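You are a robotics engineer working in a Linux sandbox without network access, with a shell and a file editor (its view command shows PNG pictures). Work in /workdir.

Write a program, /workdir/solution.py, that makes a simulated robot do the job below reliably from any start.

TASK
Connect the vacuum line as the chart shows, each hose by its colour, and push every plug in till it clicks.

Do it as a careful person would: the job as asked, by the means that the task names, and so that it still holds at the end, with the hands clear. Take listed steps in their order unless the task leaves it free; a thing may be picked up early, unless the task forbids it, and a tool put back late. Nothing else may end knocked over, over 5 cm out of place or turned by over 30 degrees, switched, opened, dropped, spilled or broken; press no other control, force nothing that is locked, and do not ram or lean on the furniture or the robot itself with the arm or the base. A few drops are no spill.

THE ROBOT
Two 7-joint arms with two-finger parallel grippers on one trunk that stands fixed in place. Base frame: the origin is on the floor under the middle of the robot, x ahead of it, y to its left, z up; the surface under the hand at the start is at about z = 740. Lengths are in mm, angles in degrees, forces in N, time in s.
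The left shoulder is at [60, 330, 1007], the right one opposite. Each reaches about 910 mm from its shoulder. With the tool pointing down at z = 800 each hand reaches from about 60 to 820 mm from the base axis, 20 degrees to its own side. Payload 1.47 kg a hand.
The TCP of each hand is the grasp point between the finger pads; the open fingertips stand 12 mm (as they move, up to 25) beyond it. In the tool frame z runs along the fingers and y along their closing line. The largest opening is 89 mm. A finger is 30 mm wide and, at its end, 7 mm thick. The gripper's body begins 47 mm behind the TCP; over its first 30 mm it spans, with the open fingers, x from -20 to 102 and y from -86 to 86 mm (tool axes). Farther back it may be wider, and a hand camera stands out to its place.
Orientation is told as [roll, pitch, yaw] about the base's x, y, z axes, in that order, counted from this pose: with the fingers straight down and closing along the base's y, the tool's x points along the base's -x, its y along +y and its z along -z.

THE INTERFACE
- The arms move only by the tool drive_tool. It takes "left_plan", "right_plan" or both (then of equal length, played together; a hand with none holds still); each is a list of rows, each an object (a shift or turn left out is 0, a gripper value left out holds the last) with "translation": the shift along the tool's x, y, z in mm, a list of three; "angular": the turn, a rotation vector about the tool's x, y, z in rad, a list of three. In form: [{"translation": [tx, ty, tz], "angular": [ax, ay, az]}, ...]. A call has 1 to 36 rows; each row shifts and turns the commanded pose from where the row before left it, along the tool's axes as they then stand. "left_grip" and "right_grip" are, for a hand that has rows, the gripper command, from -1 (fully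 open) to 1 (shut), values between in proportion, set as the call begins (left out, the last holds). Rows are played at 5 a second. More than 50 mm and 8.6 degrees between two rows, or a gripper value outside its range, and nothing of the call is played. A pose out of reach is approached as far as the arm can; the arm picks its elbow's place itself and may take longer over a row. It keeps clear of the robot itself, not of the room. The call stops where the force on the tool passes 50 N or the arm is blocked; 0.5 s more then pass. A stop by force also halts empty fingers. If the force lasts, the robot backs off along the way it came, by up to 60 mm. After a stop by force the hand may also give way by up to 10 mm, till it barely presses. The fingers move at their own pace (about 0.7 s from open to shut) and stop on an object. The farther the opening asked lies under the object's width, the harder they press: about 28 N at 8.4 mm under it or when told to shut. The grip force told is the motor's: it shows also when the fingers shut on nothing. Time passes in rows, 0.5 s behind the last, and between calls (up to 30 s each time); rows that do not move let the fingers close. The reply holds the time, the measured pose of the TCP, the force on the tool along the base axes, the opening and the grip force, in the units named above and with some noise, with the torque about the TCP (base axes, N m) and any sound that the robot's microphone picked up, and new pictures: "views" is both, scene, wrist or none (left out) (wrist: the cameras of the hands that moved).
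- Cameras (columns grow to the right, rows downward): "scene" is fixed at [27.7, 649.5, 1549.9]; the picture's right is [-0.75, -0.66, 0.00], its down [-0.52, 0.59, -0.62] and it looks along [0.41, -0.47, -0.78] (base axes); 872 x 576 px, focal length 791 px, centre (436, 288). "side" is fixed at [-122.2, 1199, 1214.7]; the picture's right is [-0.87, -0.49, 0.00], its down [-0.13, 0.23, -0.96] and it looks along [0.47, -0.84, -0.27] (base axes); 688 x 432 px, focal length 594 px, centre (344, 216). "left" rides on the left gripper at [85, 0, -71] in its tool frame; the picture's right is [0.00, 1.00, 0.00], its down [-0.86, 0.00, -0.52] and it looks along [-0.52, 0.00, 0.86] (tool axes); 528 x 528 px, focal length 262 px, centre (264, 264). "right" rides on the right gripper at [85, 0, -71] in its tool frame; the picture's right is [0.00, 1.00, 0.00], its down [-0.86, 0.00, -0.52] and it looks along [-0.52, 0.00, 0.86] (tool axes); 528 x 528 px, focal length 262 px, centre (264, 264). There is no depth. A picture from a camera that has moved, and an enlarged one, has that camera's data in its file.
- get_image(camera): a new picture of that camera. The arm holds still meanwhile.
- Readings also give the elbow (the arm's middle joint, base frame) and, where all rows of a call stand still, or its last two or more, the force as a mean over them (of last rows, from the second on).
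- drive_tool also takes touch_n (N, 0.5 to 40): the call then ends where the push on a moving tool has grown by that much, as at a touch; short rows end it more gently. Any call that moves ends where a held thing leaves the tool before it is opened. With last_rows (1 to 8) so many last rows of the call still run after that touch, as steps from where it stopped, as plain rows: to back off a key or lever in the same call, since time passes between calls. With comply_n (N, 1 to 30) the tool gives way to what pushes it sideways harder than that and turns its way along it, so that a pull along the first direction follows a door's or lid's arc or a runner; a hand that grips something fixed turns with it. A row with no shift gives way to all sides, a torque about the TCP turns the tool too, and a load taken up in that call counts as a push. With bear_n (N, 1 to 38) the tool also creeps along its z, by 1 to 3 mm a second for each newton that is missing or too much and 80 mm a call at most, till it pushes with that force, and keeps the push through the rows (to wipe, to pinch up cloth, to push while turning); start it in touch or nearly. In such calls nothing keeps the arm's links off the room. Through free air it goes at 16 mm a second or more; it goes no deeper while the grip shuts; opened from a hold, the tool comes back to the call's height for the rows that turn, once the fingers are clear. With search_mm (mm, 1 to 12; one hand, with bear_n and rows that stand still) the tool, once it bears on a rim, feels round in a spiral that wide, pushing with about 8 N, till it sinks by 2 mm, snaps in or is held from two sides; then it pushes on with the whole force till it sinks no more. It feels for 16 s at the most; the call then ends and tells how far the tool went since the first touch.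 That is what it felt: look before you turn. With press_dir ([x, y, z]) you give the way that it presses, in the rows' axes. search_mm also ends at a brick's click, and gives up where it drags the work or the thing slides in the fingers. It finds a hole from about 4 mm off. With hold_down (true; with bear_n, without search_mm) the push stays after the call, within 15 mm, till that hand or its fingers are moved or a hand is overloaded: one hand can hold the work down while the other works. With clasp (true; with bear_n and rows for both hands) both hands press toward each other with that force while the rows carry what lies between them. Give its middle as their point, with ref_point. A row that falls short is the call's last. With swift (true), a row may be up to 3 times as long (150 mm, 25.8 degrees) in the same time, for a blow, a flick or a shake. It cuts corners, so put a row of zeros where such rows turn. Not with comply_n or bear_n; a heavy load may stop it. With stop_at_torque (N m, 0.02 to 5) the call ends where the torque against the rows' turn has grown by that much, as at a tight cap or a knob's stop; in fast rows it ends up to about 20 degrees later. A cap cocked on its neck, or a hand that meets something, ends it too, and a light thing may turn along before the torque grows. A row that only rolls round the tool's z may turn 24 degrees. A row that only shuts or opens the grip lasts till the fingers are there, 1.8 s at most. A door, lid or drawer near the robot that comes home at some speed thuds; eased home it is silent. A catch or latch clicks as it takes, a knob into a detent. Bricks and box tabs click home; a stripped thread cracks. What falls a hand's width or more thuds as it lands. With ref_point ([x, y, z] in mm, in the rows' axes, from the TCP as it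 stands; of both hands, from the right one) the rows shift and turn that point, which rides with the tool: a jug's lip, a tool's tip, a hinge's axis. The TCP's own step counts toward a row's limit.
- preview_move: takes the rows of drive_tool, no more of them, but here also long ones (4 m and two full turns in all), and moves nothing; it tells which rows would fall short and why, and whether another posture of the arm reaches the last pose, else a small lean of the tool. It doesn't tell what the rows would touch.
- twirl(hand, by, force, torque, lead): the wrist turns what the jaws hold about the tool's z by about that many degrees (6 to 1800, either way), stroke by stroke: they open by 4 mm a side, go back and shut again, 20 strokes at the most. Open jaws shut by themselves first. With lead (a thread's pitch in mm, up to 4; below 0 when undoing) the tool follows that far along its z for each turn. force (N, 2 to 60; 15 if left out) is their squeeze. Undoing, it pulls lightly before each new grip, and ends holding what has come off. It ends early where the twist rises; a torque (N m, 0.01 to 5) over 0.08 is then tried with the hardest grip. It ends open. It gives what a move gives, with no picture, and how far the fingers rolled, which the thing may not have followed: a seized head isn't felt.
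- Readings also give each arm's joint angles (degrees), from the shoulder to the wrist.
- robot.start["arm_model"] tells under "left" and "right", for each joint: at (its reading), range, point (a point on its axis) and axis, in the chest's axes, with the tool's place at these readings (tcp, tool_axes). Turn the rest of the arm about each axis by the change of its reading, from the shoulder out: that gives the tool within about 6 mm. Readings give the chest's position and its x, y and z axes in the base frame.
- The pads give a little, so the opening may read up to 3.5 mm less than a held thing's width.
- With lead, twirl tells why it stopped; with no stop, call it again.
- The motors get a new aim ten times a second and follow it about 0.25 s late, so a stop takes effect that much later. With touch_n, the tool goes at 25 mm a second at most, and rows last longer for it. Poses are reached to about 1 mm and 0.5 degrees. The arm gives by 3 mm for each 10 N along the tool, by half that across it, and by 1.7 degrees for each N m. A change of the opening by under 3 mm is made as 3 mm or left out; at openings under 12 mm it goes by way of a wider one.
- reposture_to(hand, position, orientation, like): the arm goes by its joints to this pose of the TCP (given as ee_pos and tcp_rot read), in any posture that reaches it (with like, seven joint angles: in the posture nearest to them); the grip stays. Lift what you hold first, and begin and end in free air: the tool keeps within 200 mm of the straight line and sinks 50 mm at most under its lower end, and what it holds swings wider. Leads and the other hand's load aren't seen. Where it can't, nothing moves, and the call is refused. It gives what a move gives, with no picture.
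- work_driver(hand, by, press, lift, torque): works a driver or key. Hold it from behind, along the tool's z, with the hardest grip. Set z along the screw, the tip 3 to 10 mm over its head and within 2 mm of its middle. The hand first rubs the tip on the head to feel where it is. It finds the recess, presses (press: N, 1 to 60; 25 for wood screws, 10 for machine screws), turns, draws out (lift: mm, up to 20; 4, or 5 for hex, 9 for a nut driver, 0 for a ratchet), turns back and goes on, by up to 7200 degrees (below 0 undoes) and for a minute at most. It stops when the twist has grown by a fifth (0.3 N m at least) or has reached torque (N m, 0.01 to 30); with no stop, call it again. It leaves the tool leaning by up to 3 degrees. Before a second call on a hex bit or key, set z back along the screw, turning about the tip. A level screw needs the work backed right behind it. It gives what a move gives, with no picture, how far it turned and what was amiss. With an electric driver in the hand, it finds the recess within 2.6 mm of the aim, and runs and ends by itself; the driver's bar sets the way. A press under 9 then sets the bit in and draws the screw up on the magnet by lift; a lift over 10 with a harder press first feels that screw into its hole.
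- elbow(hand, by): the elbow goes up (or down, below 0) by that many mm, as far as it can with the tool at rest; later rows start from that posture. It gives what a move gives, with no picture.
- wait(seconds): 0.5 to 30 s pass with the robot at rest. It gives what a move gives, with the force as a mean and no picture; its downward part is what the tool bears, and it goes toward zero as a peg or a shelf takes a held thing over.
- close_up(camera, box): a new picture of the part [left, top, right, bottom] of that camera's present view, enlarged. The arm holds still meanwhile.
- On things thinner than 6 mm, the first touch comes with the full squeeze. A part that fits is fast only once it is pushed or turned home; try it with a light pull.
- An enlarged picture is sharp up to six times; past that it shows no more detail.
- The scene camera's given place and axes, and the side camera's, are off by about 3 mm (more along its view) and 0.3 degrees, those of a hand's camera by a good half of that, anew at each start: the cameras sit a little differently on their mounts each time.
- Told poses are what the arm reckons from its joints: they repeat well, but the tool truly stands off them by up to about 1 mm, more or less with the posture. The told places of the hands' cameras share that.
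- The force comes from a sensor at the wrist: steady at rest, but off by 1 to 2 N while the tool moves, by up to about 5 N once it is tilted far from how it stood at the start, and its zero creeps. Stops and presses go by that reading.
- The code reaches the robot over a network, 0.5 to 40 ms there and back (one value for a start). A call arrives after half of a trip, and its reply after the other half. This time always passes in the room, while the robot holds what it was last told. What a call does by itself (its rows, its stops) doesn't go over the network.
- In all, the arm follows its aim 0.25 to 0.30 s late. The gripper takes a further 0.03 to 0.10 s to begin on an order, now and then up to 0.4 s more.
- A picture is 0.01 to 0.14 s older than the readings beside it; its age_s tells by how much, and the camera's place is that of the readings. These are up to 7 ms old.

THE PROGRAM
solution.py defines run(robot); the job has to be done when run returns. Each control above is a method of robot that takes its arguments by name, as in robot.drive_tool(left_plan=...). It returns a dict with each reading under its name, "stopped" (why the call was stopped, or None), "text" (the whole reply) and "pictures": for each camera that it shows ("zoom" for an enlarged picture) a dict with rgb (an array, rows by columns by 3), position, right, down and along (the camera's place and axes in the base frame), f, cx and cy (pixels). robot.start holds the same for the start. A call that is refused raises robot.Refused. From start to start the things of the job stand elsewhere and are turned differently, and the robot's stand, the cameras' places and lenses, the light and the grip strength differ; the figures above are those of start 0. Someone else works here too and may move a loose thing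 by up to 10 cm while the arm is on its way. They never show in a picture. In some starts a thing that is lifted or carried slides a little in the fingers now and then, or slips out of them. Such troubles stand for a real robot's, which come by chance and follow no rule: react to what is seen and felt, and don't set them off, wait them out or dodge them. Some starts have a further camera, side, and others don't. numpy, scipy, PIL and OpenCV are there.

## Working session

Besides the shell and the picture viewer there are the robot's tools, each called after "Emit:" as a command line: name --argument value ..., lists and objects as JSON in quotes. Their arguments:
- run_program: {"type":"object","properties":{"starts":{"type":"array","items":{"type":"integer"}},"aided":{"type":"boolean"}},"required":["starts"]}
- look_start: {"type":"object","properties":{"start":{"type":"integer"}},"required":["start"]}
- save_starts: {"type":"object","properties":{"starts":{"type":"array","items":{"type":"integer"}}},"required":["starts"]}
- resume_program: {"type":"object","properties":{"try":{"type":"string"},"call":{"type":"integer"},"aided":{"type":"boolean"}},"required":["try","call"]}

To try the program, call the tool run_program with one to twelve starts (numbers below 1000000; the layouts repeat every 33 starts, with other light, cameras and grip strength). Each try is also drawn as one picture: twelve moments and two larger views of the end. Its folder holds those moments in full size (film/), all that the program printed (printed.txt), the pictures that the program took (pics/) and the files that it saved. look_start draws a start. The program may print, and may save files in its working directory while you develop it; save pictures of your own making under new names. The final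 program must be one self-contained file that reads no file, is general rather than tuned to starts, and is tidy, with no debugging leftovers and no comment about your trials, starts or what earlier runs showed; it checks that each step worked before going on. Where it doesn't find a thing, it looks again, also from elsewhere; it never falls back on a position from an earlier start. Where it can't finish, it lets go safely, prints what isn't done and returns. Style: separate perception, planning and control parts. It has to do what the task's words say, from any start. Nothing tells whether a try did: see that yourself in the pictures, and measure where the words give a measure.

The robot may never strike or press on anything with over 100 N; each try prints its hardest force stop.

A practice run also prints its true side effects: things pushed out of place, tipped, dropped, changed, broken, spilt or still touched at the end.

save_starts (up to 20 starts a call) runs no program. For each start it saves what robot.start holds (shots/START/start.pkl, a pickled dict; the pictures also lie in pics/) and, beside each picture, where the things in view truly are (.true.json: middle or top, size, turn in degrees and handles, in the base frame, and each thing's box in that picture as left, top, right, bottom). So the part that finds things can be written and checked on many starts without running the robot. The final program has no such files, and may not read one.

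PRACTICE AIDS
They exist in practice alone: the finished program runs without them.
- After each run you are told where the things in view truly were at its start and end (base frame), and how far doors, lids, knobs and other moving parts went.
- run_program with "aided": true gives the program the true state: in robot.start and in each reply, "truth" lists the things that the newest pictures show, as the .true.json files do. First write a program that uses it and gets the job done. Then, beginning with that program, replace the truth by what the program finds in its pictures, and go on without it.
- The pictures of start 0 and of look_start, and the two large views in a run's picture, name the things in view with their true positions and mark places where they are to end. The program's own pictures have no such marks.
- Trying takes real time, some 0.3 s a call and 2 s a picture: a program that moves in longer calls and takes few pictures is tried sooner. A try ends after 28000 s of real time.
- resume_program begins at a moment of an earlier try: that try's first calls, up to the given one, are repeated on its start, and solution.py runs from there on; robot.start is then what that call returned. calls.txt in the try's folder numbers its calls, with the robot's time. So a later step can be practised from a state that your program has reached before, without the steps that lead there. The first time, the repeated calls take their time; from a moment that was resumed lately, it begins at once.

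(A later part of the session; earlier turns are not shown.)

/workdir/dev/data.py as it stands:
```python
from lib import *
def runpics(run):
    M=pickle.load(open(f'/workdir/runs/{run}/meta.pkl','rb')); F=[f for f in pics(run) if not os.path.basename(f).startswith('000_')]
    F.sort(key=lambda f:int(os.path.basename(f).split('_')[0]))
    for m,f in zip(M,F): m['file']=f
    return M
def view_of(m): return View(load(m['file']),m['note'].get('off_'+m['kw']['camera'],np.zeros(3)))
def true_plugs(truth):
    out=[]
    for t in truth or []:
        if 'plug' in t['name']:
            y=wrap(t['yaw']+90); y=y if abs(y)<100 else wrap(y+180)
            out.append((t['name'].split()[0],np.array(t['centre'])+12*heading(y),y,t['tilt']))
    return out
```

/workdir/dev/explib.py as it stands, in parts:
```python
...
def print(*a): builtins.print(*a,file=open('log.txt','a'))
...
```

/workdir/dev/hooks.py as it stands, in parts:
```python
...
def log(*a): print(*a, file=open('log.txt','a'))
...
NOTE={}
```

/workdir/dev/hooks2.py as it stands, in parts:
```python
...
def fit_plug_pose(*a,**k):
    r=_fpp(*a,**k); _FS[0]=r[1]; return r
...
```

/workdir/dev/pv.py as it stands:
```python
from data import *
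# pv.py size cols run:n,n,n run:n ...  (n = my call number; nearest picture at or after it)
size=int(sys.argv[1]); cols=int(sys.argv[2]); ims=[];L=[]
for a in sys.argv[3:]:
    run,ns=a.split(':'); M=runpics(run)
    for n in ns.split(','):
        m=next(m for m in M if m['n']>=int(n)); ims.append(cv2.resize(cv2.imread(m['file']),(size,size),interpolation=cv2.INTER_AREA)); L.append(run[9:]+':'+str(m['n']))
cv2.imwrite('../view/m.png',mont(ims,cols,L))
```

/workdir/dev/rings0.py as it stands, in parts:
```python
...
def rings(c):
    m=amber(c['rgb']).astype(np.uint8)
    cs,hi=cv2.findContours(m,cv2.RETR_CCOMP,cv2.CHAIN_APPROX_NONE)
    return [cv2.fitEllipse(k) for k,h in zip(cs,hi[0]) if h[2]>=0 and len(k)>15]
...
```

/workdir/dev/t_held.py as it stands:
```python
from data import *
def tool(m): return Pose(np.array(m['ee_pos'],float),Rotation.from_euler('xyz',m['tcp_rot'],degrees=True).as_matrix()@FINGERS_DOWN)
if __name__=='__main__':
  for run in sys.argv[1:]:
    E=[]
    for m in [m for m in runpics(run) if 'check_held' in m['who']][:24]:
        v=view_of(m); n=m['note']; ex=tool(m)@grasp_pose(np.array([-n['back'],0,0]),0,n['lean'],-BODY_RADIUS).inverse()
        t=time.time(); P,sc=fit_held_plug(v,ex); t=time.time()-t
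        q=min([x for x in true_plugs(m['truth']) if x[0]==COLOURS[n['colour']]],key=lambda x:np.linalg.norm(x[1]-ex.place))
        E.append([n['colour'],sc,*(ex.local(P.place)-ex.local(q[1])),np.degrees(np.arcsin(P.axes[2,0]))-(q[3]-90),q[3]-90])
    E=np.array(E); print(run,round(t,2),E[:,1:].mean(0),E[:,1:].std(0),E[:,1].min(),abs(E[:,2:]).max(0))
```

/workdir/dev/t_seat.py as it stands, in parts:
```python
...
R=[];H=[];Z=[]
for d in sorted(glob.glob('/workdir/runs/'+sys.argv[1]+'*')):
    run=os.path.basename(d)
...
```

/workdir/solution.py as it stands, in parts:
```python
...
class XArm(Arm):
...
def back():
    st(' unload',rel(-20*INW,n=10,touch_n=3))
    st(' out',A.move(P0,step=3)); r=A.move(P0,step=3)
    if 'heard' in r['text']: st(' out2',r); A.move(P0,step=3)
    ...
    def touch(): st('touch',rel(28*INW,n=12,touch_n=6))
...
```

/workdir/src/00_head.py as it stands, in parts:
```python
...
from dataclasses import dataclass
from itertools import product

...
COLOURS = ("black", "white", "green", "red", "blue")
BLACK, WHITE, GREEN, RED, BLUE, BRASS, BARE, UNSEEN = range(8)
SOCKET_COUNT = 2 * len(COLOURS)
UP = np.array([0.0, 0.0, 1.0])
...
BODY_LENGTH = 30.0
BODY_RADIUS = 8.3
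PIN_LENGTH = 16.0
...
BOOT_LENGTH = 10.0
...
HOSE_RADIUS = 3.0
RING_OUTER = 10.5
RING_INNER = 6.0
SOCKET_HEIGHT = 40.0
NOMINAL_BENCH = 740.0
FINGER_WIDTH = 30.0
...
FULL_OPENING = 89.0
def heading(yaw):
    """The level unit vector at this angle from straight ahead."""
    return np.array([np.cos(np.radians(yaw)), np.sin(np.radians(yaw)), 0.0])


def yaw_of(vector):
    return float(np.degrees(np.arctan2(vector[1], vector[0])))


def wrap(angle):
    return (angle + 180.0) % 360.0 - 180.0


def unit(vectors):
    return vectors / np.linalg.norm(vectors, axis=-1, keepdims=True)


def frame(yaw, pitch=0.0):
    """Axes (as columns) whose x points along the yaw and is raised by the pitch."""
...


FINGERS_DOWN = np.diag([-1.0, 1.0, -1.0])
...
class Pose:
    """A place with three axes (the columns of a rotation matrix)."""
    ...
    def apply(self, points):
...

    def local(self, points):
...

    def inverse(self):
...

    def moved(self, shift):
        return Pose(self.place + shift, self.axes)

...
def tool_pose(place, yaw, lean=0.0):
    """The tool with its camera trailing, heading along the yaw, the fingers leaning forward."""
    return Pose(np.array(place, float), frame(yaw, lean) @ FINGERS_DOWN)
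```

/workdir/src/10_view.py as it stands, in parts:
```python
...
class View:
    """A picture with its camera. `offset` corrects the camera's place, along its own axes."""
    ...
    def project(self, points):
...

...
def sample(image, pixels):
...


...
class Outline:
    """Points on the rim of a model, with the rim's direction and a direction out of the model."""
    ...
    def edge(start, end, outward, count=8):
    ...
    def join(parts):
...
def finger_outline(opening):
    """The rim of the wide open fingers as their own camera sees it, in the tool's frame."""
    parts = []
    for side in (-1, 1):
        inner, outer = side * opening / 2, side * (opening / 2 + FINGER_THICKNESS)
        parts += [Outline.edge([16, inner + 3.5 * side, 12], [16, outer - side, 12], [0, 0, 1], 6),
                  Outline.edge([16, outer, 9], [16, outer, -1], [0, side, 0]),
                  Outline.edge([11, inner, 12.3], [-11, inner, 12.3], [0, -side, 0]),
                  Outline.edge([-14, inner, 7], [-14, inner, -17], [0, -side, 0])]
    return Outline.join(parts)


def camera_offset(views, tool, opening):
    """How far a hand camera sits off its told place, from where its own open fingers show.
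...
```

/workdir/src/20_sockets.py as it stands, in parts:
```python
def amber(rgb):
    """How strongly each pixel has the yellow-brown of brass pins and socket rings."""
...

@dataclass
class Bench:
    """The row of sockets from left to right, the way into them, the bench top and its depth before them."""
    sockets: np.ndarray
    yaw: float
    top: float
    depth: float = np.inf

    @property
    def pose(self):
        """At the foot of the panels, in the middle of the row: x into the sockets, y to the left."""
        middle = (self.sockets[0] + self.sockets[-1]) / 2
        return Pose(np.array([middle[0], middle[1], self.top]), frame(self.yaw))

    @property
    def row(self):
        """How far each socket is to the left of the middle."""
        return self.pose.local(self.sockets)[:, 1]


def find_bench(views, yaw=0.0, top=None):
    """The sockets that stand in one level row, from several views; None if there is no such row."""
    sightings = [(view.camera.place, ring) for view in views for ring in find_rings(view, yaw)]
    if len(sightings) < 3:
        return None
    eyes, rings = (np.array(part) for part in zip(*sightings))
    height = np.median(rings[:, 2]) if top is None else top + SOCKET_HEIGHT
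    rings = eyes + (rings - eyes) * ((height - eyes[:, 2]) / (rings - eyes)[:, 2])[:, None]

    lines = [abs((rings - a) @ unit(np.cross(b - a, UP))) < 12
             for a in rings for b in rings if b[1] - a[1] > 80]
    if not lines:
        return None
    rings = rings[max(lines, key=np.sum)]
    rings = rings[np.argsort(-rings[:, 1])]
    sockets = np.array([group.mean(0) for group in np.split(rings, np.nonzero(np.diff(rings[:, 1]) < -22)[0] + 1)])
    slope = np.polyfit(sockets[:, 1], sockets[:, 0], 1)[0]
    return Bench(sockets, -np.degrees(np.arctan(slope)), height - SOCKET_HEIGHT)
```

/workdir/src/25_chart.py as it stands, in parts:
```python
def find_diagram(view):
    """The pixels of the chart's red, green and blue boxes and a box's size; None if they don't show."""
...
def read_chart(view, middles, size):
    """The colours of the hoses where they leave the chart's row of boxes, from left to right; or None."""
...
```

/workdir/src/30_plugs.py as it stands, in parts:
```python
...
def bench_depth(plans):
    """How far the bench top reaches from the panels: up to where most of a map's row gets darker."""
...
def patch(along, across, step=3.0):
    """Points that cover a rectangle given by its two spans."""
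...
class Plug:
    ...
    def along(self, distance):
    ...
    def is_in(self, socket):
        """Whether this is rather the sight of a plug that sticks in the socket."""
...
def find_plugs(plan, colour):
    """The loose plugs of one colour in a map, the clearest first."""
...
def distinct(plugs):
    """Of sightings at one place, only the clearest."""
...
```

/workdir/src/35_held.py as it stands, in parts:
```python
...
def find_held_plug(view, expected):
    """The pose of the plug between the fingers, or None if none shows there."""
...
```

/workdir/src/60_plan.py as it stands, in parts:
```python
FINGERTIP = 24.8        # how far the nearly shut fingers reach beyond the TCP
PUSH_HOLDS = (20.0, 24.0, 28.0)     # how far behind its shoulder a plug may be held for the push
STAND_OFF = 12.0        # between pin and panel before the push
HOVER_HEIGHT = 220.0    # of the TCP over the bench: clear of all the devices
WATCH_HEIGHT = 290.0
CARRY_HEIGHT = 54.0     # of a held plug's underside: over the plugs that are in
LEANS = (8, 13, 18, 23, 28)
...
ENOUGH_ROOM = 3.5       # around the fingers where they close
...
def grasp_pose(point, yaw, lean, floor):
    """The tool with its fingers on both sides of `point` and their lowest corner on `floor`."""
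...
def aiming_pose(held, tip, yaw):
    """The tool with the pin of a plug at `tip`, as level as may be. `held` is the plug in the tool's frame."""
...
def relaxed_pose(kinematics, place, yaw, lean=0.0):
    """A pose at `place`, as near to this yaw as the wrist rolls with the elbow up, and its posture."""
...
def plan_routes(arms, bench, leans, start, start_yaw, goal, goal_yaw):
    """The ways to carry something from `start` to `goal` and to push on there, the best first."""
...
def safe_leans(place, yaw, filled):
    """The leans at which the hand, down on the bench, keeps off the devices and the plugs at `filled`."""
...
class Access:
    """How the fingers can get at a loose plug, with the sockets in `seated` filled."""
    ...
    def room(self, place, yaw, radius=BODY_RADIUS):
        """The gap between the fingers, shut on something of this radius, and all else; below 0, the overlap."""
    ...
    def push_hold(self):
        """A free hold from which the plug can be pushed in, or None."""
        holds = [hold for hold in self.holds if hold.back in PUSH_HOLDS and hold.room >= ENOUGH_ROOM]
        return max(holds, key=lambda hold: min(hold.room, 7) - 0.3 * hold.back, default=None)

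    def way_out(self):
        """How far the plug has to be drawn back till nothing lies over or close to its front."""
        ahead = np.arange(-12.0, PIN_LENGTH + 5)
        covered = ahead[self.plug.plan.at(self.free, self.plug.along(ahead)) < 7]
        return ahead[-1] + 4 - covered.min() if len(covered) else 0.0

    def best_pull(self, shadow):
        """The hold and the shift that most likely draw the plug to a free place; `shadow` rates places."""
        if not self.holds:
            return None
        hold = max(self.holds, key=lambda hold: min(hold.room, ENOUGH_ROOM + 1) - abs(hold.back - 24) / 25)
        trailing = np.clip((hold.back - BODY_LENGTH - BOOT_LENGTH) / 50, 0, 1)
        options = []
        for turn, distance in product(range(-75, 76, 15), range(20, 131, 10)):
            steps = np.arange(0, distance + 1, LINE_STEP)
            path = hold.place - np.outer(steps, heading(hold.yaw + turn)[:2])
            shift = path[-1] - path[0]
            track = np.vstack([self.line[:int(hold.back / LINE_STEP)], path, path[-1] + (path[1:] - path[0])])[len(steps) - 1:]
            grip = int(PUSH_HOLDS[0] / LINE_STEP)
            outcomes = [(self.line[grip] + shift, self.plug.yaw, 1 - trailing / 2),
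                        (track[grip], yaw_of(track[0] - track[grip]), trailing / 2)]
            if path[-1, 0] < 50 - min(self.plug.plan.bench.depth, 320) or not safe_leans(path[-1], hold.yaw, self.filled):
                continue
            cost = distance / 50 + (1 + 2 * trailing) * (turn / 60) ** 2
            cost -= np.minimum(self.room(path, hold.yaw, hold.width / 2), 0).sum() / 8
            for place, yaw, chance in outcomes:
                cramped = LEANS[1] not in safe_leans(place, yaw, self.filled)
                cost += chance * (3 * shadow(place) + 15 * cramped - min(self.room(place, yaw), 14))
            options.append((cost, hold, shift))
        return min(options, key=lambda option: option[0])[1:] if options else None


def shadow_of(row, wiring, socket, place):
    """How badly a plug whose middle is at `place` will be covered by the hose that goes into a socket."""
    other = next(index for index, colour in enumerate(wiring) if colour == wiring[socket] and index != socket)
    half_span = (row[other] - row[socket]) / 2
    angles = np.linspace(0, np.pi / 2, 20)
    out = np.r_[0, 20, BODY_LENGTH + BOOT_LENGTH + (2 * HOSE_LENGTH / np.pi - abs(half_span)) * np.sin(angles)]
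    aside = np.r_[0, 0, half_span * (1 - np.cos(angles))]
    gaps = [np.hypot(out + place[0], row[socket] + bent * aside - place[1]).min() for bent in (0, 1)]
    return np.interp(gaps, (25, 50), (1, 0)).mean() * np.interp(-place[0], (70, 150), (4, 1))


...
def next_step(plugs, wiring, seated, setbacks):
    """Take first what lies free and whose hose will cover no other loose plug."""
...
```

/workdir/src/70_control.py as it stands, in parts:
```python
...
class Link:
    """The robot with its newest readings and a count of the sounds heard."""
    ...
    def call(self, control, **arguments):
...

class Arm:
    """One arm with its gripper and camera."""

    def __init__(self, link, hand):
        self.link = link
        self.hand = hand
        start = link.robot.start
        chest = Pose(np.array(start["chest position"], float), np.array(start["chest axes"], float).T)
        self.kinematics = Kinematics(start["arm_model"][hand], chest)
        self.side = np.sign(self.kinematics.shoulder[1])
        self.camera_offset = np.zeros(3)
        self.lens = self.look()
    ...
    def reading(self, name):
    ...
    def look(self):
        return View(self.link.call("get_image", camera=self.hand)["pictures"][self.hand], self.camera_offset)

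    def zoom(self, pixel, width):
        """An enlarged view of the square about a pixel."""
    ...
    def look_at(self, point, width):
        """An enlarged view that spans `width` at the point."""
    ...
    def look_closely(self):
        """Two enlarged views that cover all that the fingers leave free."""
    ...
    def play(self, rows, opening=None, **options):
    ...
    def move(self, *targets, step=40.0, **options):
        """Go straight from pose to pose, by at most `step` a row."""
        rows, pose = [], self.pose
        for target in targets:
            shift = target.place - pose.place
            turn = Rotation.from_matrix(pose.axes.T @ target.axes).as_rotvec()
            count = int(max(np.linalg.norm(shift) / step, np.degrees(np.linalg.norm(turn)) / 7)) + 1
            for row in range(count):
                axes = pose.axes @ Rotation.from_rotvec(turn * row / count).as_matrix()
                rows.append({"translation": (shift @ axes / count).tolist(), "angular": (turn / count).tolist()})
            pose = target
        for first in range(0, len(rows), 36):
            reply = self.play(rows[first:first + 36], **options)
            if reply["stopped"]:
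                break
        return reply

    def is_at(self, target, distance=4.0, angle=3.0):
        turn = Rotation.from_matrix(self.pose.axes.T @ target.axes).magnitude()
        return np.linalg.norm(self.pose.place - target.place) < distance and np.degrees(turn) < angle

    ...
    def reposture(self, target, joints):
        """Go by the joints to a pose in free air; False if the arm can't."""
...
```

View /workdir/view/m.png

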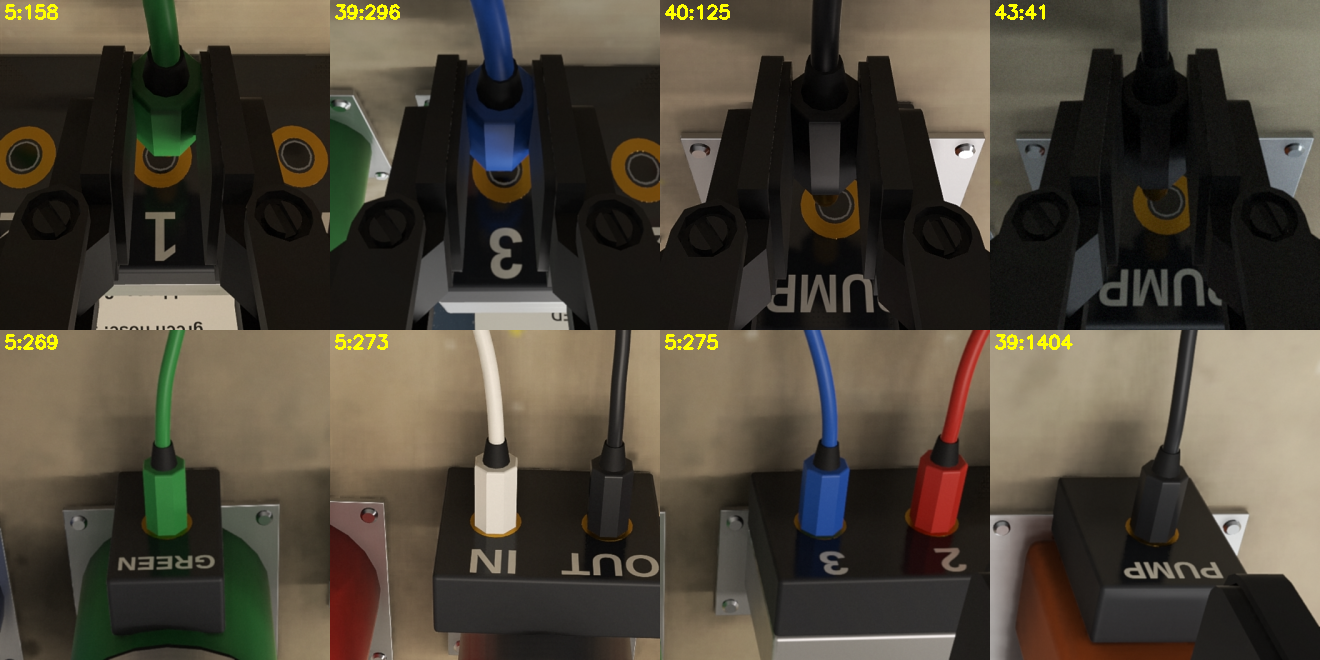

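```bash
cd /workdir/dev && cat > t_insp.py <<'E'
from t_held import *
def ring_shown(view, seat, yaw):
    spots = patch((-14, 14), (-14, 14), 0.5)
    values = sample(amber(view.rgb), view.project(seat + spots @ frame(yaw)[:, 1:].T))
    return (values > (np.percentile(values, 97)+np.percentile(values,20)) / 2).sum() * 0.25 / (np.pi * RING_OUTER ** 2)
for d in sorted(glob.glob('/workdir/runs/'+sys.argv[1]+'*')):
    run=os.path.basename(d); M=[m for m in runpics(run) if 'inspect' in m['who'] and 'box' in m['kw']]
    S,yaw,top,depth=M[-1]['note']['bench']; A=frame(yaw); E=[]
    for m,(k,seat) in zip(M,M[-1]['note']['seated'].items()):
        v=view_of(m); P,sc=fit_plug_pose(v,Pose(seat-5*heading(yaw),A),(9,4,0,0),(30,10,1,1))
        E.append([ring_shown(v,seat,yaw),sc,*((P.place-seat)@A)[:2]])
    E=np.array(E); print(run[4:],E.min(0),E.max(0))
E
python3 t_insp.py 010
```

```text
start0 [ 0.18  0.62 -1.3  -0.36] [1.17 0.82 2.1  2.28]
start34 [ 0.19  0.63 -1.7  -1.08] [1.12 0.75 1.8  1.32]
start35 [ 0.18  0.62 -2.1  -1.38] [1.3  0.79 0.6  0.18]
start36 [ 0.2   0.58 -0.6  -0.36] [1.3  0.79 0.5  1.68]
start37 [ 0.16  0.48 -2.5  -1.74] [1.31 0.75 1.1  4.02]
start39 [ 0.18  0.66 -2.4  -2.34] [1.33 0.81 0.2  2.52]
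start40 [ 0.16  0.6  -2.2  -2.04] [1.29 0.84 0.3  1.26]
start41 [ 0.17  0.62 -0.8  -1.26] [1.31 0.83 0.9  1.02]
start42 [ 0.19  0.47 -0.4   0.06] [1.26 0.77 2.3  1.56]
start43 [ 0.18  0.42 -2.1  -1.92] [1.43 0.79 1.4  1.38]
start44 [ 0.21  0.58 -1.9  -0.96] [1.23 0.81 1.1  0.78]
start5 [ 0.16  0.66 -0.9  -1.32] [1.28 0.84 2.3  1.8 ]
```

```bash
cd /workdir && cat > dev/ed.py <<'E'
def sub(f,a,b):
    f='/workdir/'+f; s=open(f).read(); assert s.count(a)>=1,(f,a); open(f,'w').write(s.replace(a,b,1))
def between(f,a,b,new):
    """replace from the start of a up to (not including) b; b=None: to the end"""
    f='/workdir/'+f; s=open(f).read(); i=s.index(a); j=len(s) if b is None else s.index(b,i); open(f,'w').write(s[:i]+new+s[j:])
E
cat > src/80_job.py <<'E'
class GiveUp(Exception):
    """The job can't go on."""


class Setback(Exception):
    """A step didn't work; the job goes on with empty hands and a new look."""


class Worker:
    """One arm's work down among the hoses."""

    def __init__(self, arm, bench):
        self.arm, self.bench = arm, bench
        self.inward = heading(bench.yaw)
        self.held = None    # the pose of the plug between the fingers, in the tool's frame

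    def descend(self, grasp, opening, doubt=4.0):
        """Lower the fingers till they touch. Returns how far over the grasp pose that is, or None."""
        arm = self.arm
        arm.move(grasp.moved(150 * UP), grasp.moved(110 * UP), opening=opening)
        if not arm.is_at(grasp.moved(110 * UP)):
            return None
        for height, step in ((doubt + 3, 5), (-doubt, 1.5)):
            if arm.move(grasp.moved(height * UP), step=step, touch_n=3)["stopped"]:
                return arm.pose.place[2] - grasp.place[2]
        return None

    def withdraw(self):
        """Let go, rise out from between the hoses and open wide. A hose that clings is given slack."""
        arm = self.arm
        arm.grip(RELEASE_OPENING)
        for force in (4, 4, 6, 6, 15):
            low = arm.pose
            rise = self.bench.top + 125 - low.place[2]
            if rise < 10 or not arm.move(low.moved(rise * UP - 4 * self.inward), step=5, touch_n=force)["stopped"]:
                break
            arm.move(low.moved(8 * UP + 15 * unit(arm.force * [1, 1, 0] - 0.1 * self.inward)), step=5, touch_n=12)
        out, _, height = self.bench.pose.local(arm.pose.place)
        arm.move(arm.pose.moved((HOVER_HEIGHT + 20 - height) * UP - max(out + 100, 0) * self.inward))
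        arm.grip(FULL_OPENING)

    def take(self, hold, lean, slack):
        """Close the fingers on a hold, if they come down to within `slack` of the bench."""
        grasp = grasp_pose(self.bench.point(hold.place), hold.yaw + self.bench.yaw, lean, self.bench.top)
        height = self.descend(grasp, hold.opening)
        if height is None or height > slack:
            raise Setback("the fingers did not get down to the bench")
        self.arm.grip(0)
        if not hold.width - 5 < self.arm.opening < hold.width + slack:
            raise Setback("the fingers closed on something else")

    def drag(self, shift):
        """Draw what is held along the bench; where it catches, ease off again."""
        arm, start = self.arm, self.arm.pose
        shift = self.bench.pose.axes @ [*shift, 0]
        end = start.moved(shift)
        if arm.move(start.moved(4 * UP), end.moved(4 * UP), end.moved(2 * UP), step=5, touch_n=5)["stopped"]:
            arm.move(start.moved(0.7 * (arm.pose.place - start.place)), step=5)

    def look_between_fingers(self):
        """See anew how the plug sits between the fingers, if it still does. Returns the view."""
        arm = self.arm
        view = arm.look_at(arm.pose.apply([-15, 0, 17]), 85)
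        plug = find_held_plug(view, arm.pose @ self.held) if arm.holds_plug else None
        if plug is None:
            raise Setback("no plug shows between the fingers")
        self.held = arm.pose.inverse() @ plug
        return view

    def before(self, socket, distance, height=0.0):
        """The tool's pose with the held plug's pin at this distance from a socket."""
        return aiming_pose(self.held, self.bench.rings[socket] - distance * self.inward + height * UP, self.bench.yaw)

    def plug_in(self, hold, lean, way_out, socket):
        """Take a plug, carry it to its socket and push it home. If that fails, lay it back."""
        arm = self.arm
        self.take(hold, lean, 3)
        self.held = grasp_pose(np.array([-hold.back, 0, 0]), 0, lean, -BODY_RADIUS).inverse()
        self.look_between_fingers()
        over = self.before(socket, STAND_OFF, CARRY_HEIGHT + BODY_RADIUS - SOCKET_HEIGHT)
        passed = [arm.pose.moved(3 * UP)]
        out = passed[0].moved(-way_out * heading(hold.yaw + self.bench.yaw))
        high = out.moved((CARRY_HEIGHT - 3) * UP - max(0.0, (out.place - over.place) @ self.inward) * self.inward)
        try:
            for pose in (out, high, over, self.before(socket, STAND_OFF, -LOOK_DROP)):
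                if arm.move(pose, step=5, touch_n=7)["stopped"] or not arm.holds_plug:
                    raise Setback("the plug was caught or lost on the way")
                passed.append(pose)
            self.insert(socket)
        except Setback:
            if arm.opening > HOSE_RADIUS:
                arm.move(passed.pop(), step=4, touch_n=40)
                arm.move(arm.pose, *passed[::-1], step=5, touch_n=7)
            raise

    def aim(self, socket):
        """Bring the pin in line with the socket, by how both show in one picture."""
        arm = self.arm
        for _ in range(3):
            ring = find_ring(self.look_between_fingers(), self.bench.rings[socket], self.bench.yaw)
            if ring is not None:
                self.bench.rings[socket] = ring
                if arm.is_at(self.before(socket, STAND_OFF, -LOOK_DROP), 6, 5):
                    break
            arm.move(self.before(socket, STAND_OFF + 3, -LOOK_DROP), step=4, touch_n=7)
        arm.move(self.before(socket, 6), step=4, touch_n=7)

    def insert(self, socket):
        """Put the held plug into the socket before it; the second time, feel for the hole."""
        arm = self.arm
        for feel in (False, True):
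            self.aim(socket)
            clicks = arm.link.clicks
            arm.move(self.before(socket, -PIN_LENGTH / 2), step=2, touch_n=6)
            if feel and self.gap(socket) > PIN_LENGTH - 3:
                arm.play([{}] * 5, bear_n=10, press_dir=(self.inward @ arm.pose.axes).tolist(), search_mm=5)
            if self.press_home(socket, clicks):
                return
            arm.move(self.before(socket, 6), self.before(socket, STAND_OFF, -LOOK_DROP), step=3, touch_n=40)
        raise Setback("the plug did not click")

    def gap(self, socket):
        """The way that the held plug has still to go."""
        return (self.bench.rings[socket] - self.arm.pose.apply(self.held.place)) @ self.inward

    def finger_gap(self, socket):
        return (self.bench.rings[socket] - self.arm.pose.apply([-FINGER_WIDTH / 2, 0, FINGERTIP])) @ self.inward

    def press_home(self, socket, clicks):
        """Push till the plug clicks. If its pin is in without a click, take it anew and push harder."""
        arm = self.arm
        for most in (34, 41, 41):
            arm.press(self.inward, most, self.finger_gap(socket) - 2, clicks)
            if arm.link.clicks > clicks:
                return True
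            self.look_between_fingers()
            if self.gap(socket) > PIN_LENGTH - 5:
                break
            arm.grip(2 * BODY_RADIUS + 7)
            self.grip_in_socket(socket, self.gap(socket), max(LEANS[0], lean_of(arm.pose)))
        return False

    def grip_in_socket(self, socket, gap, lean):
        """Close the fingers on a plug that sticks in its socket but stands out by `gap`."""
        arm = self.arm
        plug = Pose(self.bench.rings[socket] - gap * self.inward, frame(self.bench.yaw))
        grasp = grasp_pose(plug.apply([-BEST_HOLD - 2, 0, 0]), self.bench.yaw, lean, plug.place[2] - BODY_RADIUS - 3)
        if not arm.is_at(grasp, 60, 180):
            arm.move(grasp.moved(120 * UP), grasp.moved(80 * UP), opening=RELEASE_OPENING)
        arm.move(grasp, step=4, touch_n=5)
        if not arm.is_at(grasp):
            raise Setback("the fingers did not get round the plug")
        arm.grip(0)
        self.held = arm.pose.inverse() @ plug


class Job:
    """The whole job, with both arms."""

    def __init__(self, robot):
        self.link = Link(robot)
        self.arms = {hand: Arm(self.link, hand) for hand in ("left", "right")}
        self.bench = None
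        self.wiring = ()
        self.seated = set()
        self.setbacks = Counter()

    # ---- getting to know the place

    def survey(self):
        """Find the sockets, from several places if need be. Returns the views that show them."""
        arms = sorted(self.arms.values(), key=lambda arm: arm.side * arm.pose.place[1])
        earlier = {arm: [arm.lens] for arm in arms}
        for ahead, aside in ((400, 200), (520, 230), (330, 260), (620, 200)):
            views = []
            for arm in arms:
                place = np.array([ahead, aside * arm.side, NOMINAL_BENCH + WATCH_HEIGHT + 20])
                arm.reposture(*relaxed_pose(arm.kinematics, place, 0, 20))
            for arm in arms:
                earlier[arm].append(View(self.link.call("get_image", camera=arm.hand)["pictures"][arm.hand]))
                offset = camera_offset(earlier[arm], arm.pose, arm.opening)
                if offset is not None:
                    arm.camera_offset = offset
                size = arm.lens.rgb.shape[0]
                views += [arm.zoom((column, 0.44 * size), 0.53 * size) for column in (0, size)]
            rough = find_bench(views)
            self.bench = rough and find_bench(views, rough.yaw)
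            if self.bench and len(self.bench.sockets) == SOCKET_COUNT:
                return views
        raise GiveUp("the sockets were not all found")

    def read_wiring(self):
        for hand, place, lean in (("left", (-40, 40, 340), 40), ("right", (-40, -40, 340), 40),
                                  ("left", (-80, 200, 300), 50), ("right", (-80, -200, 300), 50)):
            arm = self.arms[hand]
            self.make_way(arm, [self.bench.pose.apply(place)])
            arm.reposture(*relaxed_pose(arm.kinematics, self.bench.pose.apply(place), self.bench.yaw, lean))
            diagram = find_diagram(arm.look())
            for shift in (2, 0, -2) if diagram else ():
                middles, size = diagram
                view = arm.zoom(middles.mean(0) + [shift * size, 0], 12 * size)
                enlarged = find_diagram(view)
                self.wiring = enlarged and read_chart(view, *enlarged)
                if self.wiring:
                    return
        raise GiveUp("the chart could not be read")

    def touch_bench(self, views):
        """Feel the bench's height at a bare spot and place the sockets anew with it."""
        plans = self.overview()
        depth = bench_depth(plans)
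        arm, plan = self.arms["left"], plans[0]
        bare = np.minimum(ndimage.distance_transform_edt(plan.labels == BARE), 70)
        away = np.linalg.norm((plan.places - self.bench.pose.local(arm.pose.place)[:2]) * [4, 1], axis=2)
        spot = self.bench.point(plan.places.reshape(-1, 2)[(bare - away / 8).argmax()], 0)
        above, joints = relaxed_pose(arm.kinematics, spot + HOVER_HEIGHT * UP, self.bench.yaw, LEANS[0])
        self.make_way(arm, [spot])
        arm.reposture(above, joints)
        worker = Worker(arm, self.bench)
        height = worker.descend(grasp_pose(spot, yaw_of(-above.axes[:, 0]), LEANS[0], self.bench.top), 26, doubt=15)
        worker.withdraw()
        if height is None:
            raise GiveUp("the bench top was not felt")
        self.bench = find_bench(views, self.bench.yaw, self.bench.top + height)
        self.bench.depth = depth

    # ---- looking

    def watch(self, arm, aside):
        place = self.bench.point([-165, arm.side * aside], WATCH_HEIGHT)
        return arm.reposture(*relaxed_pose(arm.kinematics, place, self.bench.yaw))

    def watch_with_both(self, aside):
        for arm in sorted(self.arms.values(), key=lambda arm: arm.side * self.bench.pose.local(arm.pose.place)[1]):
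            self.watch(arm, aside)

    def make_way(self, arm, places):
        """Put the other hand well aside of the places where this one is to work."""
        other = next(other for other in self.arms.values() if other is not arm)
        self.watch(other, np.clip(330 + max(other.side * self.bench.pose.local(places)[:, 1]), WATCH_POSTS[0], 500))

    def overview(self, aside=WATCH_POSTS[0], closely=False):
        self.watch_with_both(aside)
        return [Map(view, self.bench) for arm in self.arms.values()
                for view in (arm.look_closely() if closely else [arm.look()])]

    def sockets_of(self, colour):
        return {socket for socket, wanted in enumerate(self.wiring) if wanted == colour}

    def find_loose_plugs(self):
        """The plugs that are still to go in. If some don't show clearly, look again from elsewhere."""
        sightings = {colour: [] for colour in set(self.wiring) if self.sockets_of(colour) - self.seated}
        for aside in WATCH_POSTS:
            plans = self.overview(aside, closely=aside != WATCH_POSTS[0])
            plugs = []
            for colour, seen in sightings.items():
                sockets = self.sockets_of(colour)
                seen += [plug for plan in plans for plug in find_plugs(plan, colour)
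                         if not any(plug.is_in(socket) for socket in sockets & self.seated)]
                plugs += distinct(seen)[:len(sockets - self.seated)]
            clear = [plug for plug in plugs if plug.score > CLEAR_PLUG]
            if len(clear) + len(self.seated) == SOCKET_COUNT:
                break
        return clear or plugs

    def look_down(self, arm, plug):
        """The plug as the hand over it sees it now."""
        view = arm.zoom((arm.lens.centre[0], 0), 0.57 * arm.lens.rgb.shape[0])
        for seen in find_plugs(Map(view, self.bench), plug.colour):
            if np.linalg.norm(seen.along(-BODY_LENGTH / 2) - plug.along(-BODY_LENGTH / 2)) < 25:
                return Access(seen, self.wiring, self.seated)
        raise Setback("the plug is no longer where it was seen")

    def gap_at(self, arm, socket):
        """How far the plug in a socket stands out, as this hand sees it; None if no plug shows there."""
        ring = self.bench.rings[socket]
        return plug_gap(arm.look_at(ring - BODY_LENGTH / 2 * heading(self.bench.yaw), 130), ring, self.bench.yaw)

    def inspect(self, sockets):
        """Strike those sockets off the done ones whose plug isn't home. Returns those where it is half in."""
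        gaps = dict.fromkeys(sockets)
        for aside in WATCH_POSTS:
            self.watch_with_both(aside)
            for socket in [socket for socket, gap in gaps.items() if gap is None or gap > FLUSH]:
                arm = min(self.arms.values(), key=lambda arm: np.linalg.norm(arm.pose.place - self.bench.rings[socket]))
                gap = self.gap_at(arm, socket)
                gaps[socket] = gaps[socket] if gap is None else gap
            doubtful = {socket for socket, gap in gaps.items() if gap is None or gap > FLUSH}
            if not doubtful & self.seated:
                break
        self.seated -= doubtful
        return [socket for socket, gap in gaps.items() if gap is not None and socket not in self.seated]

    # ---- steps

    def hover(self, leans, start, start_yaw, goal, goal_yaw):
        """Bring the hand that suits this carry over its start (in the bench's frame). Returns it and its lean."""
        bench = self.bench
        start = bench.point(start)
        for route in plan_routes({hand: arm.kinematics for hand, arm in self.arms.items()}, bench, leans,
                                 start, start_yaw + bench.yaw, goal, goal_yaw + bench.yaw):
            arm = self.arms[route.hand]
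            self.make_way(arm, [start, goal, route.hover.place])
            if arm.reposture(route.hover, route.joints):
                return Worker(arm, bench), route.lean
        raise Setback("no hand reaches the plug")

    def pull_free(self, arm, access, step):
        """Draw a plug along the bench to where it lies free and no hose will come to cover it."""
        others = [socket for socket in range(SOCKET_COUNT) if socket not in self.seated and socket != step.socket]

        def shadow(place):
            return step.aside * max((shadow_of(self.bench.row, self.wiring, other, place) for other in others), default=0)

        if np.linalg.norm(access.plug.plan.eye[:2] - access.plug.place) < 100:
            arm.move(arm.pose.moved(-60 * heading(access.plug.yaw + self.bench.yaw)))
            access = self.look_down(arm, access.plug)
        pull = access.best_pull(shadow)
        if pull is None:
            raise Setback("there is no place to take the hose")
        hold, shift = pull
        worker, lean = self.hover(hold.leans, hold.place, hold.yaw, self.bench.point(hold.place + shift), hold.yaw)
        worker.take(hold, lean, 8)
        worker.drag(shift)

    def connect(self, step):
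        """Put one plug in, or draw it free if it can't be taken for that."""
        bench, plug = self.bench, step.plug
        leans = safe_leans(plug.along(-BEST_HOLD - 4), plug.yaw, bench.row[sorted(self.seated)]) or LEANS
        goal = bench.rings[step.socket] - BEST_HOLD * heading(bench.yaw)
        worker, least = self.hover(leans, plug.along(-BEST_HOLD), plug.yaw, goal, 0)
        access = self.look_down(worker.arm, plug)
        hold = access.push_hold()
        if step.aside or hold is None:
            self.pull_free(worker.arm, access, step)
        else:
            lean = next((lean for lean in hold.leans if lean >= least), hold.leans[-1])
            worker.plug_in(hold, lean, access.way_out(), step.socket)
            self.seated.add(step.socket)

    def press_again(self, socket):
        """Push home a plug that sticks half in its socket."""
        place = np.array([-BODY_LENGTH, self.bench.row[socket]])
        worker, lean = self.hover(LEANS, place, 0, self.bench.point(place + [10, 0], SOCKET_HEIGHT), 0)
        gap = self.gap_at(worker.arm, socket)
        if gap is None:
            raise Setback("no plug shows in the socket")
        worker.grip_in_socket(socket, gap, lean)
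        if not worker.press_home(socket, self.link.clicks):
            worker.arm.move(worker.before(socket, STAND_OFF + 10), step=3, touch_n=40)
            worker.insert(socket)
        self.seated.add(socket)

    def clear_hands(self):
        for arm in self.arms.values():
            if self.bench and (arm.pose.place[2] < self.bench.top + HOVER_HEIGHT - 30 or arm.opening < FULL_OPENING - 10):
                Worker(arm, self.bench).withdraw()

    def run(self):
        views = self.survey()
        self.read_wiring()
        self.touch_bench(views)
        failed = []
        for _ in range(MOST_STEPS):
            doubted = range(SOCKET_COUNT) if len(self.seated) == SOCKET_COUNT else failed
            half_in = self.inspect(doubted) if doubted else []
            if len(self.seated) == SOCKET_COUNT:
                return
            if half_in:
                socket, action = half_in[0], partial(self.press_again, half_in[0])
            else:
                plugs = self.find_loose_plugs()
                if not plugs:
                    raise GiveUp("a plug was not found")
                step = next_step(plugs, self.wiring, self.seated, self.setbacks)
                socket, action = step.socket, partial(self.connect, step)
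            try:
                action()
                failed = []
            except (Setback, self.link.robot.Refused):
                failed = [socket]
            self.setbacks[socket] += 1 if failed else 0.3
            self.clear_hands()
        raise GiveUp("too many steps went wrong")


def run(robot):
    job = Job(robot)
    try:
        job.run()
    except (GiveUp, robot.Refused) as reason:
        missing = [str(socket + 1) for socket in range(SOCKET_COUNT) if socket not in job.seated]
        print(f"Not done: {reason}. Sockets, counted from the left, with no plug home: {', '.join(missing)}.")
        job.clear_hands()
E
cd dev && python3 - <<'E'
from ed import *
sub('src/00_head.py','from itertools','from functools import partial\nfrom itertools')
sub('src/00_head.py','SOCKET_HEIGHT = 40.0','SOCKET_HEIGHT = 39.5')
sub('src/00_head.py','''    return Pose(np.array(place, float), frame(yaw, lean) @ FINGERS_DOWN)
''','''    return Pose(np.array(place, float), frame(yaw, lean) @ FINGERS_DOWN)


def lean_of(tool):
    return np.degrees(np.arcsin(-tool.axes[2, 0]))
''')
between('src/10_view.py','        parts += [Outline.edge([16, inner','    return Outline.join(parts)','''        parts += [Outline.edge([15.1, inner + 3.5 * side, 10.6], [15.1, outer - side, 10.6], [0, 0, 1], 6),
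                  Outline.edge([15.1, outer, 7.6], [15.1, outer, -2.4], [0, side, 0]),
                  Outline.edge([10, inner, 10.9], [-12, inner, 10.9], [0, -side, 0]),
                  Outline.edge([-14.9, inner, 5.6], [-14.9, inner, -18.4], [0, -side, 0])]
''')
between('src/20_sockets.py','@dataclass\nclass Bench','def find_bench','''class Bench:
    """The row of sockets from left to right, the way into them, the bench top and its depth before them.

    Its pose is at the foot of the panels, in the middle of the row: x into the sockets, y to the left.
    """

    def __init__(self, rings, yaw, top):
        self.rings, self.yaw, self.top = rings, yaw, top
        self.depth = np.inf
        self.pose = Pose(np.r_[(rings[0, :2] + rings[-1, :2]) / 2, top], frame(yaw))
        self.row = self.pose.local(rings)[:, 1]

    def point(self, place, height=BODY_RADIUS):
        """The point in the base frame that lies over a place in the bench's frame."""
        return self.pose.apply([*place, height])


''')
sub('src/80_job.py','len(self.bench.sockets)','len(self.bench.rings)')
open('/workdir/src/35_held.py','a').write('''def plug_gap(view, ring, yaw):
    """How far the plug in the socket at `ring` stands out from its seat, or None if no plug shows there."""
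    expected = Pose(ring - 5 * heading(yaw), frame(yaw))
    pose, shown = fit_plug_pose(view, expected, reach=(9, 4, 0, 0), spread=(30, 10, 1, 1))
    return (ring - pose.place) @ heading(yaw) if shown > 0.3 else None


''')
P='src/60_plan.py'
between(P,'PUSH_HOLDS =','HOVER_HEIGHT','''BEST_HOLD = 20.0        # how far behind its shoulder a plug is best held for the push
LAST_HOLD = 28.0        # and how far at the most
RELEASE_OPENING = 30.0
STAND_OFF = 12.0        # between pin and panel before the push
LOOK_DROP = 7.0         # a plug held this much too low leaves the socket in sight
FLUSH = 4.5             # the widest gap that a plug that is home may seem to have
MOST_STEPS = 32
WATCH_POSTS = (230.0, 170.0, 330.0)     # how far from the middle the hands stand to look over the bench
''')
between(P,'        holds = [hold for hold in self.holds if hold.back in PUSH_HOLDS','    def way_out','''        holds = [hold for hold in self.holds if hold.back <= LAST_HOLD and hold.room >= ENOUGH_ROOM]
        return max(holds, key=lambda hold: min(hold.room, 7) - 0.3 * abs(hold.back - BEST_HOLD - 1), default=None)

''')
between(P,'    def best_pull(','def shadow_of','''    def best_pull(self, shadow):
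        """The hold and the shift that most likely draw the plug to a free place; `shadow` rates places."""
        def drawback(hold):
            return abs(hold.back - BEST_HOLD - 4) / 25 - min(hold.room, ENOUGH_ROOM + 1)

        holds = []
        for hold in sorted(self.holds, key=drawback):
            if all(abs(hold.back - other.back) > FINGER_WIDTH for other in holds):
                holds.append(hold)
        options = [(cost + drawback(hold) + 2 * max(0.0, ENOUGH_ROOM - hold.room), hold, shift)
                   for hold in holds[:3] for cost, shift in self.pulls(hold, shadow)]
        return min(options, key=lambda option: option[0])[1:] if options else None

    def pulls(self, hold, shadow):
        """The shifts that are possible from one hold, each with its cost."""
        trailing = np.clip((hold.back - BODY_LENGTH - BOOT_LENGTH) / 50, 0, 1)
        grip = int(BEST_HOLD / LINE_STEP)
        for turn, distance in product(range(-75, 76, 15), range(20, 131, 10)):
            path = hold.place - np.outer(np.arange(0, distance + 1, LINE_STEP), heading(hold.yaw + turn)[:2])
            if path[-1, 0] < 50 - min(self.plug.plan.bench.depth, 320) or not safe_leans(path[-1], hold.yaw, self.filled):
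                continue
            shift = path[-1] - path[0]
            track = np.vstack([self.line[:int(hold.back / LINE_STEP)], path, path[1:] + shift])[len(path) - 1:]
            cost = distance / 50 + (1 + 2 * trailing) * (turn / 60) ** 2
            cost -= np.minimum(self.room(path, hold.yaw, hold.width / 2), 0).sum() / 5
            for place, yaw, chance in ((self.line[grip] + shift, self.plug.yaw, 1 - trailing / 2),
                                       (track[grip], yaw_of(track[0] - track[grip]), trailing / 2)):
                cramped = LEANS[1] not in safe_leans(place, yaw, self.filled)
                cost += chance * (3 * shadow(place) + 15 * cramped - min(self.room(place, yaw), 14))
            yield cost, shift


''')
s=open('/workdir/'+P).read().replace('PUSH_HOLDS[0]','BEST_HOLD'); open('/workdir/'+P,'w').write(s)
C='src/70_control.py'
sub(C,'''class Arm:''','''def rows_between(pose, targets, step):
    """The rows that lead straight from pose to pose, by at most `step` each."""
    rows = []
    for target in targets:
        shift = target.place - pose.place
        turn = Rotation.from_matrix(pose.axes.T @ target.axes).as_rotvec()
        count = int(max(np.linalg.norm(shift) / step, np.degrees(np.linalg.norm(turn)) / 7)) + 1
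        for row in range(count):
            axes = pose.axes @ Rotation.from_rotvec(turn * row / count).as_matrix()
            rows.append({"translation": (shift @ axes / count).tolist(), "angular": (turn / count).tolist()})
        pose = target
    return rows


class Arm:''')
sub(C,'''    """One arm with its gripper and camera."""
''','''    """One arm with its gripper and camera."""
    STIFFNESS = 3.3     # N per mm, about the most that the arm has in any posture
''')
sub(C,'''    @property
    def holds_plug''','''    @property
    def force(self):
        return self.reading("wrist_force")

    @property
    def holds_plug''')
between(C,'        rows, pose = [], self.pose','        for first in range','        rows = rows_between(self.pose, targets, step)\n')
sub(C,'''    def is_at(''','''    def press(self, direction, most, way, clicks):
        """Push harder and harder, up to `most`, till there is one more click or the tool has gone `way`.

        The arm bends aside under the load, which would wedge a plug, so each step also takes
        out the side forces and the tilt. It ends with the load taken off.
        """
        start = aim = self.pose
        rest = self.force
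        for force in np.minimum(np.linspace(0.6, 1.15, 10), 1) * most:
            clicked = self.link.clicks > clicks
            shift = (force * direction + self.force - rest) / self.STIFFNESS
            shift -= max(0.0, shift @ direction - 5) * direction
            tilt = Rotation.from_matrix(start.axes @ self.pose.axes.T).as_rotvec()
            last, aim = aim, Pose(aim.place + shift, Rotation.from_rotvec(0.7 * tilt).as_matrix() @ aim.axes)
            if self.play(rows_between(last, [aim], 3))["stopped"]:
                return
            if clicked or (self.pose.place - start.place) @ direction > way:
                break
        self.play(rows_between(aim, [self.pose], 6))

    def is_at(''')
E
cat > hooks2.py <<'E'
# step-level logging
def _tp(truth):
    out=[]
    for t in truth or []:
        if 'plug' in t['name']:
            y=wrap(t['yaw']+90); y=y if abs(y)<100 else wrap(y+180)
            out.append((COLOURS.index(t['name'].split()[0]),np.array(t['centre'])+12*heading(y),y,t['tilt']))
    return out
def _near(link,c,p):
    l=[x for x in _tp(link.readings.get('truth')) if x[0]==c]
    return min(l,key=lambda x:np.linalg.norm(x[1]-p)) if l else None
def _wrap(cls,name,after=None,before=None):
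    f=getattr(cls,name)
    def _w(*a,**k):
        if before: before(*a,**k)
        try: r=f(*a,**k)
        except Setback as e:
            if name in('connect','press_again'): log('SETBACK',e)
            raise
        if after: after(r,*a,**k)
        return r
    setattr(cls,name,_w)
def _bench(r,j,*a):
    b=j.bench; NOTE['bench']=(b.rings.copy(),b.yaw,b.top,b.depth)
    for h,x in j.arms.items(): NOTE['off_'+h]=x.camera_offset
    t=_tp(j.link.robot.start.get('truth'))
    log('BENCH',b.pose.place,round(b.yaw,1),b.depth,'true top',t and np.median([x[1][2] for x in t])-8.3,[x.camera_offset for x in j.arms.values()])
_wrap(Job,'survey',_bench); _wrap(Job,'touch_bench',_bench)
_wrap(Job,'read_wiring',lambda r,j:log('WIRING',j.wiring==(0,0,1,3,1,2,3,4,2,4),'pics',sum('read_wiring' in m['who'] for m in META)))
def _seats(j): NOTE.update(seated={k:j.bench.rings[k].copy() for k in j.seated})
_wrap(Job,'find_loose_plugs',lambda r,j:log('LOOSE',len(r),'of',10-len(j.seated),'min score',round(min([p.score for p in r],default=0),2)),_seats)
def _st(j,s):
    NOTE.update(colour=s.plug.colour,socket=s.socket,step=NOTE.get('step',-1)+1,plug=(s.plug.place,s.plug.yaw)); log(f'STEP {NOTE["step"]} #{NCALL[0]}',COLOURS[s.plug.colour],s.plug.place.round(),round(s.plug.yaw),'->',s.socket,'ASIDE'*s.aside)
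_wrap(Job,'connect',lambda r,j,s:_seats(j),_st)
_wrap(Job,'press_again',None,lambda j,s:(NOTE.update(colour=j.wiring[s],socket=s),log(f'STEP x #{NCALL[0]} again{s}')))
_wrap(Job,'hover',lambda r,*a:log('ROUTE',r[0].arm.hand,r[1]))
def _ld(r,j,arm,plug):
    p=j.bench.point(r.plug.place); q=_near(j.link,plug.colour,p); h=r.push_hold()
    log('SEEN',round(r.plug.score,2),q and ((p-q[1])@frame(q[2]),round(r.plug.yaw+j.bench.yaw-q[2]),q[3]),'hold',h and (h.back,round(float(h.room),1),h.leans[0]),'out',r.way_out())
_wrap(Job,'look_down',_ld)
_wrap(Access,'best_pull',lambda r,*a:log('PULL',r and (r[0].back,r[0].place.round(),round(r[0].yaw),round(float(r[0].room),1),r[1].round())))
_FS=[0]
_fpp=fit_plug_pose
def fit_plug_pose(*a,**k):
    r=_fpp(*a,**k); _FS[0]=r[1]; return r
def _ch(r,w):
    arm=w.arm; ex=Pose(*NOTE['held']); q=_near(arm.link,NOTE['colour'],arm.pose.place); P=arm.pose@w.held
    pitch=np.degrees(np.arcsin(P.axes[2,0])); d=ex.local(w.held.place)
    e=q and np.r_[-P.local(q[1]),pitch-q[3]+90]
    odd=_FS[0]<0.45 or abs(d).max()>3.5 or abs(pitch)>6 or (q and abs(e).max()>4.5)
    log('HELD' if odd else '   held',round(_FS[0],2),d,round(pitch),'err',e)
_wrap(Worker,'look_between_fingers',_ch,lambda w:NOTE.update(held=(w.held.place,w.held.axes)))
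_fr=find_ring
def find_ring(v,g,y):
    r=_fr(v,g,y); log('RING none' if r is None else f'   ring {(r-g)@frame(y)}'); return r
_wrap(Worker,'press_home',lambda r,w,s,c:log('PUSH',r,((w.arm.pose@w.held).place-w.bench.rings[s])@frame(w.bench.yaw)))
_wrap(Worker,'grip_in_socket',None,lambda w,s,gap,lean:log('REGRIP',round(gap,1)))
_wrap(Job,'gap_at',lambda r,j,arm,s:log('INSPECT' if (s in j.seated)!=(r is not None and r<3.5) else '   gap',s,r and round(r,1),round(_FS[0],2)))
_run=run
def run(robot):
    try: _run(robot)
    except Exception:
        import traceback; log(traceback.format_exc()); print(traceback.format_exc()[-600:])
    log('END real',round(_time.time()-_T0))
E
cat > undef.py <<'E'
# poor man's pyflakes: undefined globals, unused top-level names, unused methods, long lines
import ast,builtins,sys,symtable,re
src=open('/workdir/solution.py').read(); T=symtable.symtable(src,'s','exec')
top={s.get_name() for s in T.get_symbols() if s.is_assigned() or s.is_imported() or s.is_namespace()}
def walk(t):
    for s in t.get_symbols():
        if s.is_referenced() and (s.is_global() or t is T) and s.get_name() not in top and not hasattr(builtins,s.get_name()): print('undefined',s.get_name(),'in',t.get_name())
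    for c in t.get_children(): walk(c)
walk(T)
names=top|{n.name for n in ast.walk(ast.parse(src)) if isinstance(n,ast.FunctionDef)}
print('unused',[n for n in names if len(re.findall(r'\b'+n+r'\b',src))<2 and not n.startswith('__')])
if len(sys.argv)>1: print('long',[i+1 for i,l in enumerate(src.split('\n')) if len(l)>120])
E
cd .. && tail -c 300 src/35_held.py | head -3; dev/build.sh dev/hooks.py dev/hooks2.py && python3 dev/undef.py
```

```text
 socket at `ring` stands out from its seat, or None if no plug shows there."""
    expected = Pose(ring - 5 * heading(yaw), frame(yaw))
    pose, shown = fit_plug_pose(view, expected, reach=(9, 4, 0, 0), spread=(30, 10, 1, 1))
unused []
```

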